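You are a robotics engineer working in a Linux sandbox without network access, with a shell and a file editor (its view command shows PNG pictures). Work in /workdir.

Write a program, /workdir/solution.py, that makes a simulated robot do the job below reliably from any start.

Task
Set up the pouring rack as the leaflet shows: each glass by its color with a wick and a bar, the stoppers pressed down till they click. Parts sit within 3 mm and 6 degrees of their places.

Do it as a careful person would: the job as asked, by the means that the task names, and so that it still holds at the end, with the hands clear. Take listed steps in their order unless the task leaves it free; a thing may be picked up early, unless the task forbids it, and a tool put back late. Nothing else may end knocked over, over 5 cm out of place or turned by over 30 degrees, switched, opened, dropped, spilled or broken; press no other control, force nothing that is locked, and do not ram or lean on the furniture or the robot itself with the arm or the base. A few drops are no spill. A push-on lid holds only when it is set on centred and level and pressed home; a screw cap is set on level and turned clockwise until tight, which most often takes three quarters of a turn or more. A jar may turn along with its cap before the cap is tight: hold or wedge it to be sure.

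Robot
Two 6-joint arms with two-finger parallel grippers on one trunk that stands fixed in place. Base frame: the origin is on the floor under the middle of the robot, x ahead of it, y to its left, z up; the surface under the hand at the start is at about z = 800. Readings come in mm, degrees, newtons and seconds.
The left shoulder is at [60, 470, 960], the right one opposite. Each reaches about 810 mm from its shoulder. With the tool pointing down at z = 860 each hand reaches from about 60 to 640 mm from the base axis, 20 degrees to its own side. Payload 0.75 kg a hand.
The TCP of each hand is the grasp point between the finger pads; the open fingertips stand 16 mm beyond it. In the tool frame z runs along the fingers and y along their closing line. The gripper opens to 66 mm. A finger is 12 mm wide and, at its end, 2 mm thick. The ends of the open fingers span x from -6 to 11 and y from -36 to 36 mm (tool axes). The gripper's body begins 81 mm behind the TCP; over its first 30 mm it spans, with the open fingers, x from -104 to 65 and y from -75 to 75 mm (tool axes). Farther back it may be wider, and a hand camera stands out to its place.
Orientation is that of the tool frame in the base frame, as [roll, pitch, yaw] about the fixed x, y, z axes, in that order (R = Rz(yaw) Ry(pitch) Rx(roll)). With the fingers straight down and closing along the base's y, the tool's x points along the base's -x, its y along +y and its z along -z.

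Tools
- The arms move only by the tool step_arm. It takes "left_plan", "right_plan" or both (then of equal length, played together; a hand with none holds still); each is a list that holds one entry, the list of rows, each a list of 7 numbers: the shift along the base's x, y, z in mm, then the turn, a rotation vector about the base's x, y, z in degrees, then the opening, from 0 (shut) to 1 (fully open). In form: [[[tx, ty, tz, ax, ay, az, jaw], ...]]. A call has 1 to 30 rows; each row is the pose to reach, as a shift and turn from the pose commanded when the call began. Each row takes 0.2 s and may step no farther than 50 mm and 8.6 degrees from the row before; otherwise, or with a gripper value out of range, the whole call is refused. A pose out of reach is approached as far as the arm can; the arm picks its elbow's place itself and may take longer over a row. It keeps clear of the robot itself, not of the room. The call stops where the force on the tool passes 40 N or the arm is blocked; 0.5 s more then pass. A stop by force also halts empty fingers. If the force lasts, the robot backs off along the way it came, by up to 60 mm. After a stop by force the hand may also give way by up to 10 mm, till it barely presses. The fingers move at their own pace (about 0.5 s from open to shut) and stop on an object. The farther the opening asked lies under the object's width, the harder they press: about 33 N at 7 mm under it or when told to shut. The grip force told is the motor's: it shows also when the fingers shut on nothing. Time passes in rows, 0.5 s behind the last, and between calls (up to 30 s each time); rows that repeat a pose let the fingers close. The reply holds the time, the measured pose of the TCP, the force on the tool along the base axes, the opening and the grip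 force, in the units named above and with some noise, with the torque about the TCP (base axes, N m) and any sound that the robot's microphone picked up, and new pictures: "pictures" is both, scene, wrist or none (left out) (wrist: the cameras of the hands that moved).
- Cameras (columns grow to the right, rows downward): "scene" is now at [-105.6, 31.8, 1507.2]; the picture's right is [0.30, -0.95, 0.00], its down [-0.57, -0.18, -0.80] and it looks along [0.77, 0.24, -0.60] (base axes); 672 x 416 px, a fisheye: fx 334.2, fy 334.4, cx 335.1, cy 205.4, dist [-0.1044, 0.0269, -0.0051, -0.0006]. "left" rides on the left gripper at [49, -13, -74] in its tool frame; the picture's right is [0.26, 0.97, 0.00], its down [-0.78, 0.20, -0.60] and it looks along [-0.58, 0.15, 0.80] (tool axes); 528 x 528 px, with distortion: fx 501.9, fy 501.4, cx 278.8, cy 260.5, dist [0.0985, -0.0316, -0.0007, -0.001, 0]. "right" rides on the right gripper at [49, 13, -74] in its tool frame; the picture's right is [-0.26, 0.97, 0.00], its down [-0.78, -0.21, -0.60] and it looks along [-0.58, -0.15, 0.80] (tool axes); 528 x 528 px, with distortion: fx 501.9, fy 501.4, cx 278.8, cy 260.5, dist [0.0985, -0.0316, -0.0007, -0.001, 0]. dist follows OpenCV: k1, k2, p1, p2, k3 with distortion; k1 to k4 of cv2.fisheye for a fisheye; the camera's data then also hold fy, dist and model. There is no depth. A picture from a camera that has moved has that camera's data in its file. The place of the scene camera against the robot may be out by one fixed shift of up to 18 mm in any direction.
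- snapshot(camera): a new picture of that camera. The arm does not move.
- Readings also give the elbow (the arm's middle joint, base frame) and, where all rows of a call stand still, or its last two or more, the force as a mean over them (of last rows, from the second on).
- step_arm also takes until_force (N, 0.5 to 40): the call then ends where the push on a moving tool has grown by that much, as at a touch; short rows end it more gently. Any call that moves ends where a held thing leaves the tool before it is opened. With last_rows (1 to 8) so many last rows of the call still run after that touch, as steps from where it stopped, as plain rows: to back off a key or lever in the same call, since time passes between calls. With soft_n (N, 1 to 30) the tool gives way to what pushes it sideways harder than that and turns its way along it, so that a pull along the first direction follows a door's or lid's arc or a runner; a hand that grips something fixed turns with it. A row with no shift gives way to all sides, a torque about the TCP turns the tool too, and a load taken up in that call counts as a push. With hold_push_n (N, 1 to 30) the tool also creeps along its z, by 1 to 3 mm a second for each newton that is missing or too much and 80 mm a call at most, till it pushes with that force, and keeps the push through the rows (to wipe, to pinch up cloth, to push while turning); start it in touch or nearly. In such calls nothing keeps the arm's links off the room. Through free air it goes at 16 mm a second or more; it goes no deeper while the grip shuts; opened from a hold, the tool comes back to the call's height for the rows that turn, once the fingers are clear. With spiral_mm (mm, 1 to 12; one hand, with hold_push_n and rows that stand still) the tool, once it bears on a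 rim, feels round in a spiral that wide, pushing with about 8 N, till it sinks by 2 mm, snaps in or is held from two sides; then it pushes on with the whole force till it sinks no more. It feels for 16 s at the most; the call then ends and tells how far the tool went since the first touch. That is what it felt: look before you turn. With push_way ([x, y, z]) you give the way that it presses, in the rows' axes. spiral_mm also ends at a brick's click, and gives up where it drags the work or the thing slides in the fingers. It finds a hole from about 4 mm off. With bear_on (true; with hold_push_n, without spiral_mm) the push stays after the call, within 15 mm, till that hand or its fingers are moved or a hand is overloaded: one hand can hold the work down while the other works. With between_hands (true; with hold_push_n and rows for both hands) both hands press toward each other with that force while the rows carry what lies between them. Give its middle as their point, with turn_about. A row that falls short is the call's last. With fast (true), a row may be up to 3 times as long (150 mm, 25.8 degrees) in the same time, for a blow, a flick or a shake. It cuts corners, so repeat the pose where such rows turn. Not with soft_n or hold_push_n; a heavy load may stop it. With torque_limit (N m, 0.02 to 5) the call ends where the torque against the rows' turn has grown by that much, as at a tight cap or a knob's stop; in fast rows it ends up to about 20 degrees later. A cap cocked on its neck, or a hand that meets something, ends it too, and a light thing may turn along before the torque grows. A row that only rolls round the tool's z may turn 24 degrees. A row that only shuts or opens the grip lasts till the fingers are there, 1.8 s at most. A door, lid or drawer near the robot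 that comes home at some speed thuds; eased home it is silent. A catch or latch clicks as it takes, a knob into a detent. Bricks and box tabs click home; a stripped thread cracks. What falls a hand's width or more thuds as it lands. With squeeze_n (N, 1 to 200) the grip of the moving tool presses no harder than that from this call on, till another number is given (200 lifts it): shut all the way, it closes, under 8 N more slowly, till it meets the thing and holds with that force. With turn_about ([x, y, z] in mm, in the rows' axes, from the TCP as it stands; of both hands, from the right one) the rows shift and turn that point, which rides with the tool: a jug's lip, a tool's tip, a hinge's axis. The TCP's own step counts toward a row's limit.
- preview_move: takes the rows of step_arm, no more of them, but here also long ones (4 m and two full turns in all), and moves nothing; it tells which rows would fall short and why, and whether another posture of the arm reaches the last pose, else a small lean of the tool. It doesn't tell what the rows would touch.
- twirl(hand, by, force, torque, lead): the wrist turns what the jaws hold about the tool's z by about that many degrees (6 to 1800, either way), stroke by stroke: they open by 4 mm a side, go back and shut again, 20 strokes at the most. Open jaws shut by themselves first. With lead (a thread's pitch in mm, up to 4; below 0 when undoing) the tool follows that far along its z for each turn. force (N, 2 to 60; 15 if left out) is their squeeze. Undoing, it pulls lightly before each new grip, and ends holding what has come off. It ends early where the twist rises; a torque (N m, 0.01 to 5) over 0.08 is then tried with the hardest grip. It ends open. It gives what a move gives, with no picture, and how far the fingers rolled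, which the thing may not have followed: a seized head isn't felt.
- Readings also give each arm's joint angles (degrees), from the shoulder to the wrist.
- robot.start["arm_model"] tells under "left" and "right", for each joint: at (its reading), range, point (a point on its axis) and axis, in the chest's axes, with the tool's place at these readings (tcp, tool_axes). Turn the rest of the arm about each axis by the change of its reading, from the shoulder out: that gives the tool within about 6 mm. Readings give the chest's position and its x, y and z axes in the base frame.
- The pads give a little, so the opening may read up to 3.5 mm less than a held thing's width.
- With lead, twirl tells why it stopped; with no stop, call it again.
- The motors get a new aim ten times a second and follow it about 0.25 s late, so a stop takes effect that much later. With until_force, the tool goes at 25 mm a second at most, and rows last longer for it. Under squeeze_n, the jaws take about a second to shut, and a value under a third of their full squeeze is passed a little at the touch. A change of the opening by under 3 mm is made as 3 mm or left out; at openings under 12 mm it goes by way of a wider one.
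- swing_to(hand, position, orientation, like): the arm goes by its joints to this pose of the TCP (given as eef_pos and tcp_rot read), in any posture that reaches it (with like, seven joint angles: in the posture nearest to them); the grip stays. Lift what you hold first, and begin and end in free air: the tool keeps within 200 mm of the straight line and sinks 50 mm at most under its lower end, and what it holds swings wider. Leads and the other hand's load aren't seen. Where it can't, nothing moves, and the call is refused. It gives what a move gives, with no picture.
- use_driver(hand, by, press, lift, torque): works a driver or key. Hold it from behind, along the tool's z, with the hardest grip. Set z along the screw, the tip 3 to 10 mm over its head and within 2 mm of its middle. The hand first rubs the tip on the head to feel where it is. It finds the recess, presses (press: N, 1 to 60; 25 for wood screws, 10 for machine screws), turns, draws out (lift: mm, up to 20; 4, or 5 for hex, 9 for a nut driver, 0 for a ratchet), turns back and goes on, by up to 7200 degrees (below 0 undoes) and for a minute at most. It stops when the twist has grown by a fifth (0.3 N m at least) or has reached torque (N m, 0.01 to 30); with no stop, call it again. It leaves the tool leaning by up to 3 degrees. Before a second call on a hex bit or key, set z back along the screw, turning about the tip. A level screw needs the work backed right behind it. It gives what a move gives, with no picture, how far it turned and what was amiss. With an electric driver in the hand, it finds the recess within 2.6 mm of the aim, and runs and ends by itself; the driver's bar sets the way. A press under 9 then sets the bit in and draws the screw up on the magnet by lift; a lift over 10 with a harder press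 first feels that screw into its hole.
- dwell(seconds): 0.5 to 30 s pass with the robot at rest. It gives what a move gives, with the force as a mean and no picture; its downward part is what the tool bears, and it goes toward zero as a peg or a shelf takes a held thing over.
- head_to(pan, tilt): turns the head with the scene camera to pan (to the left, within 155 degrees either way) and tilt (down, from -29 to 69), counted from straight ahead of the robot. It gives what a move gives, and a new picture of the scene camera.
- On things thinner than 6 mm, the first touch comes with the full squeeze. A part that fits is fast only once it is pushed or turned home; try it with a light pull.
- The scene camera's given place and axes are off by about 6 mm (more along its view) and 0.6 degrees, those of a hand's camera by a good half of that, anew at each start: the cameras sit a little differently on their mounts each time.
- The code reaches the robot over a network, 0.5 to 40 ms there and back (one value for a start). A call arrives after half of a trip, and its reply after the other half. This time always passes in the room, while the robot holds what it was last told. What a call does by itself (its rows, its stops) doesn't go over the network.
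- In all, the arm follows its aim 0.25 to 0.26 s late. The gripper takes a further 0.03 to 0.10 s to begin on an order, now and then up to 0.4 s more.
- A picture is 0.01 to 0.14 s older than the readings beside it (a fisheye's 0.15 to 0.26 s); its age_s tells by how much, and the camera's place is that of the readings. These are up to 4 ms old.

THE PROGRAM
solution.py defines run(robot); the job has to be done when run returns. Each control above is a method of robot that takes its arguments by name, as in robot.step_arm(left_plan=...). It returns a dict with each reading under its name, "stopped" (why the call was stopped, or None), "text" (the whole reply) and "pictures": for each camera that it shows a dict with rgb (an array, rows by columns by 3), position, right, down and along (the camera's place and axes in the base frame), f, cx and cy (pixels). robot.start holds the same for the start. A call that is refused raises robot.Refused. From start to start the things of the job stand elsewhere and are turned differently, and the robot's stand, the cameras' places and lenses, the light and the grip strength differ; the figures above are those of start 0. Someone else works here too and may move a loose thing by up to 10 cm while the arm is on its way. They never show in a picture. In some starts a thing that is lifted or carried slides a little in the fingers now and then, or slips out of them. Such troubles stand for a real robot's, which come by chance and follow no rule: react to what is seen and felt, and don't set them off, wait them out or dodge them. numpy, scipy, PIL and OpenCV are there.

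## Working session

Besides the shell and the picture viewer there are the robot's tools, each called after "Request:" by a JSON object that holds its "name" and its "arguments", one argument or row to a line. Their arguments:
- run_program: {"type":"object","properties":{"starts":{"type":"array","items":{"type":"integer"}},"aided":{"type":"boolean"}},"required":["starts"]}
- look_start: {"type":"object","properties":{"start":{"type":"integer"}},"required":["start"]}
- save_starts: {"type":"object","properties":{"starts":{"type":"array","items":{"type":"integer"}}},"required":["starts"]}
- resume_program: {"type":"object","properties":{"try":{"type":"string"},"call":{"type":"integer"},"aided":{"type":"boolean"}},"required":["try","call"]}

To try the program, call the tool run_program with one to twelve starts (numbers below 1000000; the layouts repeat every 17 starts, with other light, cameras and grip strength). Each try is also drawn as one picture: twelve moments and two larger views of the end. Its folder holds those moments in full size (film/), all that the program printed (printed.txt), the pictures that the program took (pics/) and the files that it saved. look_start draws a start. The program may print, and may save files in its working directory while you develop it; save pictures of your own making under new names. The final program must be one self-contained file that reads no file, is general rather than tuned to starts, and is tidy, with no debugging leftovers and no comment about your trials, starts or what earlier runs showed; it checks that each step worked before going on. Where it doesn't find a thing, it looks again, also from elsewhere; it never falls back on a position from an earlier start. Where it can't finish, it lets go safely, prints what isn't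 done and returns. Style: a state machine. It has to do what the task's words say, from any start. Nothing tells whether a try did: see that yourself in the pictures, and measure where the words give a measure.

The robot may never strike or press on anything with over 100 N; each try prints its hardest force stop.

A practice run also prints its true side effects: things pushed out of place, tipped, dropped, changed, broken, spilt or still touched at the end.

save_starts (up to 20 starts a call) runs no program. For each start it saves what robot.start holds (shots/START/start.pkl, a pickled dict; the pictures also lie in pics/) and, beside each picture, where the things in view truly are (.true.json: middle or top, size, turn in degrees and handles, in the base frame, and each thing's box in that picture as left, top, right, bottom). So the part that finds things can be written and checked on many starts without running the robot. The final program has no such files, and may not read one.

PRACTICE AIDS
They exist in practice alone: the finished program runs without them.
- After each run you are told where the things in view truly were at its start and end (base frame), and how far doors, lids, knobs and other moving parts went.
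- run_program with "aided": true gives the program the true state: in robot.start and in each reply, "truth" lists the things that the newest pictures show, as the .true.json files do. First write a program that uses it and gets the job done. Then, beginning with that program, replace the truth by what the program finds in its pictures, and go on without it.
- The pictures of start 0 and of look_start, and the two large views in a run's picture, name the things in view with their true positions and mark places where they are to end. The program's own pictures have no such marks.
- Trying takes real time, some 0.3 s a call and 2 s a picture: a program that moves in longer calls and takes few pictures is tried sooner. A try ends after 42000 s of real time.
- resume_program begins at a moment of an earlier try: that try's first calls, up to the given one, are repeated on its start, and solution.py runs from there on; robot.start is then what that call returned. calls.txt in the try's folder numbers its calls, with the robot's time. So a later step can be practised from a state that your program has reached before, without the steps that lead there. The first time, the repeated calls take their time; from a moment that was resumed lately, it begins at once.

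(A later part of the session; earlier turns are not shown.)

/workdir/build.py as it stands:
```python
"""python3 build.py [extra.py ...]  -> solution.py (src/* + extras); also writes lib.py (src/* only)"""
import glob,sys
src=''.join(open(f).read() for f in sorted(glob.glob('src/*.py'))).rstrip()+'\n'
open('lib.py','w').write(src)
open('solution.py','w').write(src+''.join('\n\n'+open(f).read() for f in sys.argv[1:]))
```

```bash
cd /workdir && cat tmp/st.py && cat tmp/m10.py && cat exp_lean.py
```

```text
"""job_at(run,i): the Job as it stood after call i"""
import sys,os; sys.path.insert(0,'/workdir'); sys.path.insert(0,'/workdir/tmp')
from dv import *
from scipy.optimize import least_squares
class Fake:
    class Refused(Exception): pass
    def __init__(s,start): s.start=start
def cal_params(L,arm):
    for n,kw,r,t in L[::-1]:
        if 'cal' in r: return r['cal'][arm.side]
    rows=[]
    for n,kw,r,t in L:
        if r.get('side')==arm.side and t not in('overview','calibrate') and 'tool' in r:
            arm.read(r); rows.append((arm.q,r['tool']))
    q,T=map(np.array,zip(*rows[::3]))
    p=least_squares(lambda p:np.r_[untwist(inv(T)@arm.cal.tool(q,p)).ravel(),1e-3*p],np.zeros(24)).x
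    r=[r for n,kw,r,t in L if 'cam' in r and arm.side in r['pictures'] and t!='calibrate'][-1]
    p[18:]=untwist(inv(arm.cal.nominal_mount)@inv(r['tool'])@r['cam']); return p
def job_at(L,i):
    J=Job(Fake(L[0][2])); b=J.bench
    for arm in J.arms:
        arm.cal.params=cal_params(L,arm)
        arm.read([r for n,kw,r,t in L[:i+1] if arm.side+'_eef_pos' in r][-1]); arm.sounds=[]
    J.arm=[a for a in J.arms if a.side==[r['side'] for n,kw,r,t in L[:i+1] if 'side' in r][-1]][0]
    B=[r['bench'] for n,kw,r,t in L[:i+1] if 'bench' in r][-1]; b.rack,b.mats,b.leaflet=B['rack'],B['mats'],B['leaflet']
    for (k,T,s),placed in zip(B['parts'],B['placed']):
        p=Part(KIND[k],T); p.seat=s; b.parts.append(p)
        if placed:
            pl=min((pl for st in J.steps for pl in st if pl.kind is p.kind),key=lambda pl:norm((b.rack@pl.local-T)[:3,3])); pl.part=p; p.place=pl
    return J
from st import *
for run in sys.argv[1:]:
    L=load(run); print('==',run); s=''; prev=None
    for i,(n,kw,r,t) in enumerate(L):
        if 'cam' not in r: continue
        tr=[x for x in r.get('truth',[]) if 'marker' in x['name']]
        if r.get('held')=='marker':
            if t=='pick': print(s); s=f"@{i} w{r['width']:.0f} L{180-tilt(r['tool']):.0f}:"
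            H=r['tool']@r['hold']; s+=f" {t[0]}{tilt(H):.1f}/{tr[0]['tilt'] if tr else '?'}"
        elif t=='verify' and tr: s+=f" V{tr[0]['tilt']}"
    print(s)
# dev: the marker goes between the holder and the rack, by the grips that hide its foot
RNG=np.random.default_rng(); Job.TIME_LIMIT=9000; _print=print
def print(*a,**k): _print(*a,**k) if k or str(a[0]).startswith(('calls','EXC')) else tr('PRINT',*a)
def mk(): return ([(x['centre'],x['tilt']) for x in JOB.robot.log[-1][2].get('truth',[]) if 'marker' in x['name']] or [None])[0]
def choose(self):
    b,pl=self.bench,self.planner; self.move=None; self.troubles=0; self.robot.tag='choose'; place=self.steps[-1][0]
    if len(self.robot.log)>LIMIT: return None
    if b.missing(): return self.search
    b.lost.clear(); done=bool(place.part); place.vacate(); ms=[p for p in b.loose() if p.kind is MARKER]
    if not ms: return None
    m=ms[0]; where='rack' if b.on_rack(m) and tilt(m.pose)<25 else 'holder' if b.in_holder(m.pose) else 'lying' if tilt(m.pose)>25 else 'flat'
    tr('AT',where,len(self.robot.log),'done' if done else '','tilt %.0f'%tilt(m.pose),mk())
    pl.setbacks.clear(); S=pl.source(m); S[0]+=20
    bias=np.array([0 if g is MARKER.grips[14] else 12 for g in MARKER.grips])
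    if where!='lying':
        T=b.rack@place.local; tot=S+pl.table(m,T).min(1)[:,None]+bias
        a,t,g=np.unravel_index(tot.argmin(),tot.shape)
        if np.isfinite(tot.min()) and not (where=='rack' and RNG.random()<.5): self.move=Move(self.arms[a],m,MARKER.grips[g],MARKER.turns[t],T,place)
    self.move=self.move or (pl.aside(m) if where=='rack' else pl.next_move([m],[place]))
    if not self.move: tr('NO MOVE')
    return self.locate if self.move else None
choose.__name__='choose'; Job.choose=choose
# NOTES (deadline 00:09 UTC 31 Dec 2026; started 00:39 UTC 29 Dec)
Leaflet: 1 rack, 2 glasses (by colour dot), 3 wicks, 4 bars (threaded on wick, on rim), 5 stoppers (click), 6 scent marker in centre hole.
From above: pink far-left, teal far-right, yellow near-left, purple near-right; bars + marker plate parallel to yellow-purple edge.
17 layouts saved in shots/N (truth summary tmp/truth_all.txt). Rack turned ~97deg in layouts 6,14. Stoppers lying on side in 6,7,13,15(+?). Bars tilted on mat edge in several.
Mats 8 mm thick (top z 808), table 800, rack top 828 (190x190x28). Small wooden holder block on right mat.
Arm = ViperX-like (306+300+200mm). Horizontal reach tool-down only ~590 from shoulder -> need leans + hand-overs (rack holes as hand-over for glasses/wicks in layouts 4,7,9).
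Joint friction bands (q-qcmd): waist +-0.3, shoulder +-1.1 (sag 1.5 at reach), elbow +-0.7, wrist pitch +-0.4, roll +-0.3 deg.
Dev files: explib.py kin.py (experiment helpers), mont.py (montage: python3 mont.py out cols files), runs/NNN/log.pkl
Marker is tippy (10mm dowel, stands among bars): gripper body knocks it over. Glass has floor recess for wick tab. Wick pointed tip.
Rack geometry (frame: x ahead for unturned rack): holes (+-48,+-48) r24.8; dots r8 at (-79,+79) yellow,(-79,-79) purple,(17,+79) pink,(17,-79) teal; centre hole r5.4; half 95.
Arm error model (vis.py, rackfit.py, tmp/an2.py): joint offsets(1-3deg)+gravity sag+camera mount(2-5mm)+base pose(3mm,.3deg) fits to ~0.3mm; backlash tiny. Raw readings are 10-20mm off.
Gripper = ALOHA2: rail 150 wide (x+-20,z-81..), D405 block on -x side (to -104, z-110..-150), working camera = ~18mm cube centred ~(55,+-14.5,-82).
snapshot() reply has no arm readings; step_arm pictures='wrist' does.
Aim noise: any commanded rotation scatters wrist joints ~0.5deg (1mm at TCP); pure translations scatter ~0.4mm; zero rows change nothing. Needs ~1s to settle (waist slow). -> fine approach by pure translation + feedback.
Real time ~0.8 x sim time (0.6 s per short call). Use aided=true for experiments (keeps tally clean).
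```

```bash
cd /workdir && cat src/40_arm.py && ls runs | tail -50
```

```text
# -------------------------------------------------------------------------------------- arms

class Kinematics:
    """An arm as its motors read it. With all joints at zero it points straight up."""

    def __init__(self, model, chest):
        points = np.array(model["point"]) + chest
        self.shoulder = points[1]
        upper = points[3] - points[1]
        self.upper = norm(upper)
        self.crank = np.degrees(np.arctan2(norm(upper[:2]), upper[2])) - model["at"][1]
        self.fore = norm(points[5] - points[3])
        self.hand = norm(np.array(model["tcp"]) + chest - points[5])

    def frames(self, q):
        """Joint axes, elbow, wrist and tool pose."""
        waist = about(Z, q[..., 0])
        fore = waist @ about(Y, q[..., 1] + q[..., 2])
        rolled = fore @ about(Z, q[..., 3])
        tool = rolled @ about(Y, q[..., 4]) @ about(Z, q[..., 5])
        elbow = self.shoulder + self.upper * (waist @ about(Y, q[..., 1] + self.crank))[..., 2]
        wrist = elbow + self.fore * fore[..., 2]
        axes = np.stack([waist[..., 2], waist[..., 1], waist[..., 1],
                         fore[..., 2], rolled[..., 1], tool[..., 2]], -2)
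        return axes, elbow, wrist, pose(wrist + self.hand * tool[..., 2], tool)

    def forward(self, q):
        return self.frames(q)[3]

    def inverse(self, T):
        """Joints for tool poses; beyond its reach the arm comes out stretched."""
        d = T[..., :3, 3] - self.hand * T[..., :3, 2] - self.shoulder
        out, up = norm(d[..., :2], axis=-1), d[..., 2]
        cosine = (out ** 2 + up ** 2 - self.upper ** 2 - self.fore ** 2) / (2 * self.upper * self.fore)
        bend = np.arccos(np.clip(cosine, -1, 1))
        raised = np.arctan2(out, up) - np.arctan2(self.fore * np.sin(bend), self.upper + self.fore * np.cos(bend))
        waist, shoulder, elbow = heading(d), np.degrees(raised) - self.crank, np.degrees(bend) + self.crank
        M = np.swapaxes(about(Z, waist) @ about(Y, shoulder + elbow), -1, -2) @ T[..., :3, :3]
        return np.stack([waist, shoulder, elbow, heading(M[..., :2, 2]), tilt(M),
                         np.degrees(np.arctan2(M[..., 2, 1], -M[..., 2, 0]))], -1)

    def sinking(self, q):
        """Per mm that the wrist sinks, how it moves outward by the elbow alone and by the shoulder alone."""
        axes, elbow, wrist, _ = self.frames(q)
        ways = [unit(np.cross(axes[..., 1, :], wrist - pivot)) for pivot in (elbow, self.shoulder)]
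        return [way / np.maximum(-way[..., 2:], 0.3) * [1, 1, 0] for way in ways]

    def way_down(self, q):
        """Per mm of height, whence the tool comes down with all its main joints turning forward."""
        by_elbow, by_shoulder = self.sinking(q)
        share = 0.4 / np.maximum(norm(by_elbow - by_shoulder, axis=-1, keepdims=True), 0.8)
        return Z - share * by_elbow - (1 - share) * by_shoulder - 0.12 * about(Z, q[..., 0])[..., 1]

    def torques(self, q, force):
        """Torques (N m) about the joints of a force on the tool."""
        axes, elbow, wrist, tool = self.frames(q)
        levers = tool[:3, 3] - [self.shoulder, self.shoulder, elbow, wrist, wrist, wrist]
        return (axes * np.cross(levers, force)).sum(-1) / 1000

    def gravity(self, q):
        """Rough torques (N m) of the arm's weight about its joints."""
        axes, elbow, wrist, tool = self.frames(q)
        masses = [(1, 0.8, 0.3 * self.shoulder + 0.7 * elbow), (2, 0.63, 0.45 * elbow + 0.55 * wrist),
                  (5, 0.72, apply(tool, np.array([-12.0, 0, -115])))]
        pivots = [self.shoulder, self.shoulder, elbow, wrist, wrist, wrist]
        torques = np.zeros(q.shape)
        for last, mass, centre in masses:
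            for j in range(1, last + 1):
                moment = np.cross(centre - pivots[j], -9.81e-3 * mass * Z)
                torques[..., j] += (axes[..., j, :] * moment).sum(-1)
        return torques


class Calibration:
    """Where the tool and its camera truly are, learnt from pictures of the rack.

    The parameters are the arm's stand (6), joint offsets (6), give per N m (6) and camera mount (6).
    """

    SPREAD = np.array([12, 12, 3, .3, .3, 1.5, .1, 2, 2, 2, 2, 2,
                       .01, .15, .2, .5, .5, .01, 3, 3, 3, .35, .35, .35])
    UNEXPLAINED = np.diag([.2, .2, .2, .05, .05, .05]) ** 2

    def __init__(self, kinematics, mount):
        self.kin, self.nominal_mount = kinematics, mount
        self.params = np.zeros(24)
        self.sightings = []

    def stand(self, params):
        return pose(self.kin.shoulder) @ twist(params[..., :6]) @ pose(-self.kin.shoulder)

    def flex(self, q, params):
        return params[..., 6:12] + params[..., 12:18] * self.kin.gravity(q)

    def tool(self, q, params=None):
        params = self.params if params is None else params
        return self.stand(params) @ self.kin.forward(q + self.flex(q, params))

    def mount(self, params=None):
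        return self.nominal_mount @ twist((self.params if params is None else params)[..., 18:])

    def joints(self, T):
        """The readings at which the tool truly is at T."""
        q = true = self.kin.inverse(inv(self.stand(self.params)) @ T)
        for _ in range(2):
            q = true - self.flex(q, self.params)
        return q

    def add(self, q, known, seen, covariance):
        """Learns from a thing at a known pose that the camera saw at `seen` (camera axes) at the readings q."""
        self.sightings.append((q, known, inv(seen), inv(np.linalg.cholesky(covariance + self.UNEXPLAINED))))
        q, known, unseen, weight = (np.array(column) for column in zip(*self.sightings))
        for _ in range(3):
            trials = (self.params + np.vstack([np.zeros(24), 1e-3 * np.eye(24)]))[:, None]
            errors = untwist(unseen @ inv(self.tool(q, trials) @ self.mount(trials)) @ known)
            errors = np.einsum("nij,tnj->tni", weight, errors)
            misfit = (errors[0] ** 2).sum(-1, keepdims=True)
            errors *= (1 + misfit / max(25, 4 * np.median(misfit))) ** -0.5
            slope = (errors[1:] - errors[0]).reshape(24, -1) / 1e-3
            normal = slope @ slope.T + np.diag(self.SPREAD ** -2)
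            self.params = self.params - np.linalg.solve(
                normal, slope @ errors[0].ravel() + self.params * self.SPREAD ** -2)


class Trouble(Exception):
    """A step did not go as planned."""


class Arm:
    """Moves one arm to true poses, making up for its sag and for most of the friction in its joints."""

    LOWEST = np.array([-168, -98, 27, -150, 15, -171])
    HIGHEST = np.array([168, 66, 160, 150, 121, 171])
    EASE = np.array([5, 4, 9, 20, 5, 4])
    PACE = np.array([4, 4, 5, 7, 6, 8])
    SAG = np.array([0, 0.16, 0.2, 0.4, 0.4, 0])
    FRICTION = np.array([0.12, 0.05, 0.3, 0.15, 0.15, 0.25])
    FRICTION_PER_LOAD = np.array([0, 0.09, 0, 0, 0, 0])
    TOUCH = 3.5

    def __init__(self, robot, side):
        self.robot, self.side = robot, side
        model, chest = robot.start["arm_model"][side], np.array(robot.start["chest position"])
        tool = pose(model["tcp"] + chest, Rotation.from_matrix(np.transpose(model["tool_axes"])).as_matrix())
        self.picture = robot.start["pictures"][side]
        self.kin = Kinematics(model, chest)
        self.cal = Calibration(self.kin, inv(tool) @ camera_pose(self.picture))
        self.parking = pose(self.kin.shoulder * [1, 0.92, 1] + [170, 0, 140], pointing(180, 0))
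        self.play, self.opening = np.zeros(6), FULL_OPENING
        self.part = self.hold = self.taken = None
        self.sounds, self.unopposed = [], 2.0
        self.read(robot.start)

    def read(self, reply):
        R = Rotation.from_euler("xyz", reply[self.side + "_tcp_rot"], degrees=True).as_matrix()
        self.q = self.kin.inverse(pose(reply[self.side + "_eef_pos"], R))
        self.width, self.clock = reply[self.side + "_grip_width"], reply["clock"]
        self.force = reply.get(self.side + "_mean force", reply[self.side + "_wrist_force"])[2]
        if reply.get("heard"):
            self.sounds.append(reply["heard"])

    @property
    def tool(self):
        return self.cal.tool(self.q)

    @property
    def load(self):
        """The shape that it holds, if any, with its pose in the tool frame."""
        return [(self.part.shape, self.hold)] if self.part else []

    @property
    def riders(self):
        """What its camera has in front of it."""
        back = inv(self.cal.mount())
        return [(shape, back @ T) for shape, T in [(fingers(round(self.width)), np.eye(4)), *self.load]]

    @property
    def push(self):
        """How much harder it bears down than on its last way down through free air."""
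        return self.force - self.unopposed

    def strain(self, q):
        """How near postures are to the ends of the joints' ranges; infinite beyond them."""
        room = np.minimum(q - self.LOWEST, self.HIGHEST - q) / self.EASE
        return np.where(room < 0, np.inf, 1.5 * np.exp(-abs(room))).sum(-1)

    def aim(self, q, push=0.0):
        """The pose to command for the joints to get to q from the side that they come from, and to push down there."""
        torque = self.kin.gravity(q)
        friction = self.FRICTION + self.FRICTION_PER_LOAD * abs(torque)
        torque = torque + self.kin.torques(q, push * Z)
        return self.kin.forward(q - self.SAG * torque + friction * self.play)

    def command(self, rows, rest=2, **how):
        rows = [[*map(float, row), self.opening / FULL_OPENING] for row in [*rows, *[rows[-1]] * rest]]
        reply = self.robot.step_arm(**{self.side + "_plan": [rows]}, **how)
        self.read(reply)
        if reply["stopped"] and "spiral_mm" not in how:
            raise Trouble(f"the {self.side} arm stopped: {reply['stopped']}")

    def follow(self, path, turning=True, push=0.0):
        """Goes through a list of joint readings; without `turning` by shifts alone, which are more exact."""
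        aims, previous = [self.aim(self.q)], self.q
        for done, q in enumerate(path, 1):
            self.play = np.clip(self.play + (q - previous) / 0.1, -1, 1)
            aim, previous = self.aim(q, push * done / len(path)), q
            if not turning:
                aim = shifted(aims[0], (aim - aims[0])[:3] @ [0, 0, -self.kin.hand, 1])
            aims.extend(line(aims[-1], aim, 48, 8.3))
        for first in range(0, len(aims) - 1, 20):
            origin, poses = aims[first], np.array(aims[first + 1:first + 21])
            rows = np.c_[poses[:, :3, 3] - origin[:3, 3], rotvec(poses[:, :3, :3] @ origin[:3, :3].T)]
            self.command(rows.round(4), rest=2 * (first + 21 >= len(aims)))

    def straight(self, *stops, step=10.0):
        """The joint readings along straight lines from one of some tool poses to the next."""
        return [q for a, b in zip(stops, stops[1:]) for q in self.cal.joints(line(a, b, step))]

    def swing(self, start, end):
        """The joint readings along a gently started and ended move from one posture to another."""
        count = int(1.3 * (abs(end - start) / self.PACE).max()) + 1
        return start + (end - start) * (1 - np.cos(np.pi * np.arange(1, count + 1) / count))[:, None] / 2

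    def raised(self, T, height):
        """Tool poses so much higher, drawn toward the shoulder as far as the arm's reach demands."""
        T = shifted(T, np.multiply.outer(height, Z))
        wrist = apply(T, -self.kin.hand * Z) - apply(self.cal.stand(self.cal.params), self.kin.shoulder)
        out = wrist * [1, 1, 0]
        excess = norm(out, axis=-1) - np.sqrt((self.kin.upper + self.kin.fore - 9) ** 2 - wrist[..., 2] ** 2)
        return shifted(T, -np.maximum(excess, 0)[..., None] * unit(out))

    def rise(self, height):
        self.follow(self.straight(self.tool, self.raised(self.tool, height)))

    def off(self, point, target):
        """The way from a point of the tool frame to a target."""
        return target - apply(self.tool, point)

    def edge_on(self, shift):
        """Makes as much of a small shift as takes neither shoulder nor elbow back, where friction would hold them."""
        out, sink = about(Z, self.q[0])[:, 0], max(-shift[2], 0)
        allowed = np.clip(shift @ out, *(sink * way @ out for way in self.kin.sinking(self.q)))
        shift = np.r_[shift[:2], -sink] + (allowed - shift @ out) * out
        self.follow(self.straight(self.tool, shifted(self.tool, shift), step=8), turning=False)

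    def close_in(self, point, target, R, height):
        """Brings a point of the tool frame down on a target from so high above it, with the tool's axes at R.

        It stops short where it touches something.
        """
        T = pose(target - R @ point, R)
        way = self.kin.way_down(self.cal.joints(T))
        top = shifted(T, height * way)
        self.follow(self.straight(self.tool, shifted(top, 6 * Z), top, shifted(T, 0.6 * height * way)))
        self.unopposed = min(self.force, self.unopposed + 1.5)
        for share in (0.3, 0.12, 0):
            if self.push < self.TOUCH:
                self.edge_on(self.off(point, target + share * height * way))

    def lower(self, point, target, step=4.5):
        """Takes a point of the tool frame down to a target in short steps, or till it touches something."""
        height = -self.off(point, target)[2]
        for aim in np.linspace(height, 0, int(max(height, 0) / step) + 2)[1:]:
            if self.push < self.TOUCH:
                self.edge_on(self.off(point, target + aim * Z))

    def press(self, most, done):
        """Pushes down ever harder till done() or with so many N."""
        for _ in range(most // 2 + 1):
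            if not done() and self.push < most:
                self.follow([self.q] * 2, push=4)

    def feel_in(self, width):
        """Feels round for the hole whose rim the part bears on."""
        self.command([np.zeros(6)], hold_push_n=8, spiral_mm=width, push_way=[0, 0, -1])

    def let_up(self):
        for _ in range(3):
            if self.push > 2:
                self.follow([self.q] * 2, push=-self.push)

    def grip(self, opening):
        if opening != self.opening:
            self.opening = opening
            self.command([np.zeros(6)])

    def look(self):
        self.picture = self.robot.snapshot(camera=self.side)["pictures"][self.side]
        view = View(self.picture, self.tool @ self.cal.mount(), self.riders[:1])
        if self.part:
            self.check_hold(view)
            view.riders = self.riders
        return view

    def check_hold(self, view):
        """Finds how the part sits in the fingers.

        It counts as slid or swung only where that fits clearly better and explains more of the picture.
        How the marker hangs can be told only where the lower part of its stick shows.
        """
        best, least, taken, shape = 0.5, 0, self.taken, self.part.shape
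        for slide, swing, handicap in ((0.6, 1.2, 0), (3, 3, 0.12), (8, 15, 0.22)):
            prior = doubt([slide, 0.3, slide, 0.5, swing, 0.7], inv(taken) @ pose(FINGERTIPS - 6 * Z))
            fit = Fit(shape, self.tool @ taken, prior, [view], clues=30)
            blind = self.part.kind is MARKER and sum((edges[:, 2] < 35).sum() for edges in fit.found) < 2
            if blind and handicap:
                continue
            if fit.matched - handicap > best and fit.explained() > least:
                best, self.hold = fit.matched - handicap, self.hold if blind else inv(self.tool) @ fit.pose
                self.taken = self.hold if handicap else taken
            least = max(least, fit.explained(), 300)

    def part_with(self):
        """Notes that it no longer holds its part, which is where it was last held."""
        part, self.part = self.part, None
        part.pose, part.held = self.tool @ self.hold, False
        return part

    def held(self, point):
        """Where a point of the held part is in the tool frame."""
        return apply(self.hold, point)
045_start143
045_start146
045_start147
046_start136
046_start140
046_start142
046_start143
046_start146
046_start147
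047_start136
048_start140
048_start142
048_start143
048_start146
048_start147
049_start157
049_start160
049_start163
049_start165
050_start170
051_start173
051_start176
051_start177
051_start180
051_start181
051_start184
051_start186
051_start187
051_start193
051_start197
051_start198
051_start204
052_start3412
052_start3413
052_start3414
052_start3415
052_start3416
052_start3417
052_start3418
052_start3419
052_start3420
052_start3421
052_start3422
052_start3423
053_start3422
054_start3422
055_start209
055_start221
055_start3422
055_start68
```

```bash
cd /workdir && export OMP_NUM_THREADS=1 OPENBLAS_NUM_THREADS=1 && python3 build.py rec.py dev.py >/dev/null; cp tmp/final_050.py solution.py; cat dv.py | head -40; ls -d runs/0{37,39,50,51,53}_*; cat tmp/m9.py | head -40; cat tmp/m8.py | head -40
```

```text
"""dev drawing helpers"""
import sys; sys.path.insert(0,'/workdir')
from lib import *
import pickle,time
np.set_printoptions(suppress=True,linewidth=200,precision=2)
def load(run):
    import glob
    f=(glob.glob(f'/workdir/runs/{run}/log.pkl')+glob.glob(f'/workdir/runs/{run}*/log.pkl'))[0]; L=pickle.load(open(f,'rb'))
    for n,kw,r,t in L[1:]:
        for k,p in r.get('pictures',{}).items():
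            if 'jpg' in p: r['pictures'][k]=Lazy(p,f)
    return L
class Lazy(dict):
    def __init__(s,p,f): dict.__init__(s,p); s.f=f
    def __missing__(s,k):
        assert k=='rgb'
        import glob,json,os
        d=os.path.dirname(s.f)
        if d not in INDEX: INDEX[d]=[(json.load(open(j)),j[:-4]+'png') for j in glob.glob(d+'/pics/*.json') if 'true' not in j]
        return cv2.imread([f for j,f in INDEX[d] if j['position']==list(s['position']) and j.get('age_s')==s.get('age_s')][0])[...,::-1].copy()
INDEX={}
def head(s):
    import glob
    return load(glob.glob(f'/workdir/runs/01[34]_start{s}')[0].split('/')[-1])
def draw(view,items,zoom=1,crop=None,things=(),text=None,flip=False):
    im=(view.image>>8).astype(np.uint8); o=np.zeros(2)
    if crop is not None:
        c,h=crop; o=np.rint(np.array(c)-h); im=cv2.warpAffine(im,np.float32([[1,0,-o[0]],[0,1,-o[1]]]),(2*h,2*h))
    im=cv2.resize(im,None,fx=zoom,fy=zoom,interpolation=cv2.INTER_CUBIC)
    cols=[(255,0,255),(0,255,0),(0,200,255),(255,255,0)]
    for k,(shape,T) in enumerate(items):
        e=view.outline(shape,T,things) if isinstance(shape,Shape) else shape
        if len(e)==0: continue
        for p in (view.project(apply(T,e[:,:3]))-o+.5)*zoom-.5:
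            if abs(p).max()<1e4: cv2.circle(im,(int(p[0]*16),int(p[1]*16)),14,cols[k%4],-1,cv2.LINE_AA,4)
    if flip: im=np.ascontiguousarray(im[::-1,::-1])
    if text: cv2.putText(im,text,(4,14),0,.45,(255,255,0),1,cv2.LINE_AA)
    return im
def sheet(ims,out,cols=3):
    h=max(i.shape[0] for i in ims);w=max(i.shape[1] for i in ims); rows=(len(ims)+cols-1)//cols
runs/037_start68
runs/037_start69
runs/037_start70
runs/037_start71
runs/037_start72
runs/037_start73
runs/037_start74
runs/037_start75
runs/037_start76
runs/037_start77
runs/037_start78
runs/037_start79
runs/039_start106
runs/039_start109
runs/039_start80
runs/039_start81
runs/039_start82
runs/039_start83
runs/039_start84
runs/039_start86
runs/039_start87
runs/039_start88
runs/039_start90
runs/039_start91
runs/050_start170
runs/051_start173
runs/051_start176
runs/051_start177
runs/051_start180
runs/051_start181
runs/051_start184
runs/051_start186
runs/051_start187
runs/051_start193
runs/051_start197
runs/051_start198
runs/051_start204
runs/053_start3422
src=open('m6.py').read().replace('mkf','mkg'); exec(src.split("R={")[0])
def guard2(test):
    def rule(d):
        best,least,T=.5,0,d['kin']
        for f,h in zip(d['fits'],(0,.12,.22)):
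            if h and not test(f): continue
            if f['m']-h>best and f['x']>least: best,T=f['m']-h,f['pose'] if test(f) else T
            least=max(least,f['x'],300)
        return T
    return rule
R={'kin':lambda d:d['kin'],'old':old,'guard':guard,'stick>0':guard2(lambda f:f['s']>0)}
for n in (1,2,3,5): R[f'stick n>{n}']=guard2(lambda f,n=n:f['s']*f['ns']>n+.01)
exec('groups='+src.split('groups=')[1])
for d in D:
    T=R['stick n>2'](d)
    if err(T,d)>2.0: print(d['run'],d['i0'],d['i'],d['tag'],d['w'],d['lean'],'true',d['true']['tilt'],'kin %.1f logged %.1f new %.1f'%(tilt(d['kin']),tilt(d['old']),tilt(T)),' '.join('|%.0f m%.2f s%.1f/%d x%d'%(tilt(f['pose']),f['m'],f['s'],f['ns'],f['x']) for f in d['fits'][:3]))
from st import *
seqs=pickle.load(open('mk.pkl','rb')); P=pose(FINGERTIPS-6*Z); out=[]
G=((0,.6,1.2),(0,3,3),(0,8,15),(-4,.6,1.2),(4,.6,1.2),(-10,2,3),(10,2,3),(-18,2,3),(18,2,3))
for s in seqs:
    for k in s['looks']:
        p={**k['p'],'rgb':cv2.imdecode(k['p']['rgb'],1)}; v=View(p,k['cam'],[(fingers(round(k['width'])),inv(k['cam'])@k['tool'])]); fits=[]
        for turn,sl,sw in G[:3]:
            T=P@pose(R=about(Y,turn))@inv(P)@s['hold']; f=Fit(MARKER.shape,k['tool']@T,doubt([sl,.3,sl,.5,sw,.7],inv(T)@P),[v],clues=30); foot=lambda e:e[:,2]<20
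            fits.append(dict(pose=f.pose,m=f.matched,f=f.share(foot),nf=int(foot(f.edges[0]).sum()),x=f.explained(),z=np.concatenate([e[:,2] for e in f.found]+[[99]])))
        out.append(dict(run=s['run'],i0=s['i'],i=k['i'],tag=k['tag'],w=s['w'],lean=s['lean'],kin=k['tool']@s['hold'],old=k['tool']@k['hold'],tool=k['tool'],true=k['true'],fits=fits))
pickle.dump(out,open('mkg.pkl','wb')); print(len(out))
```

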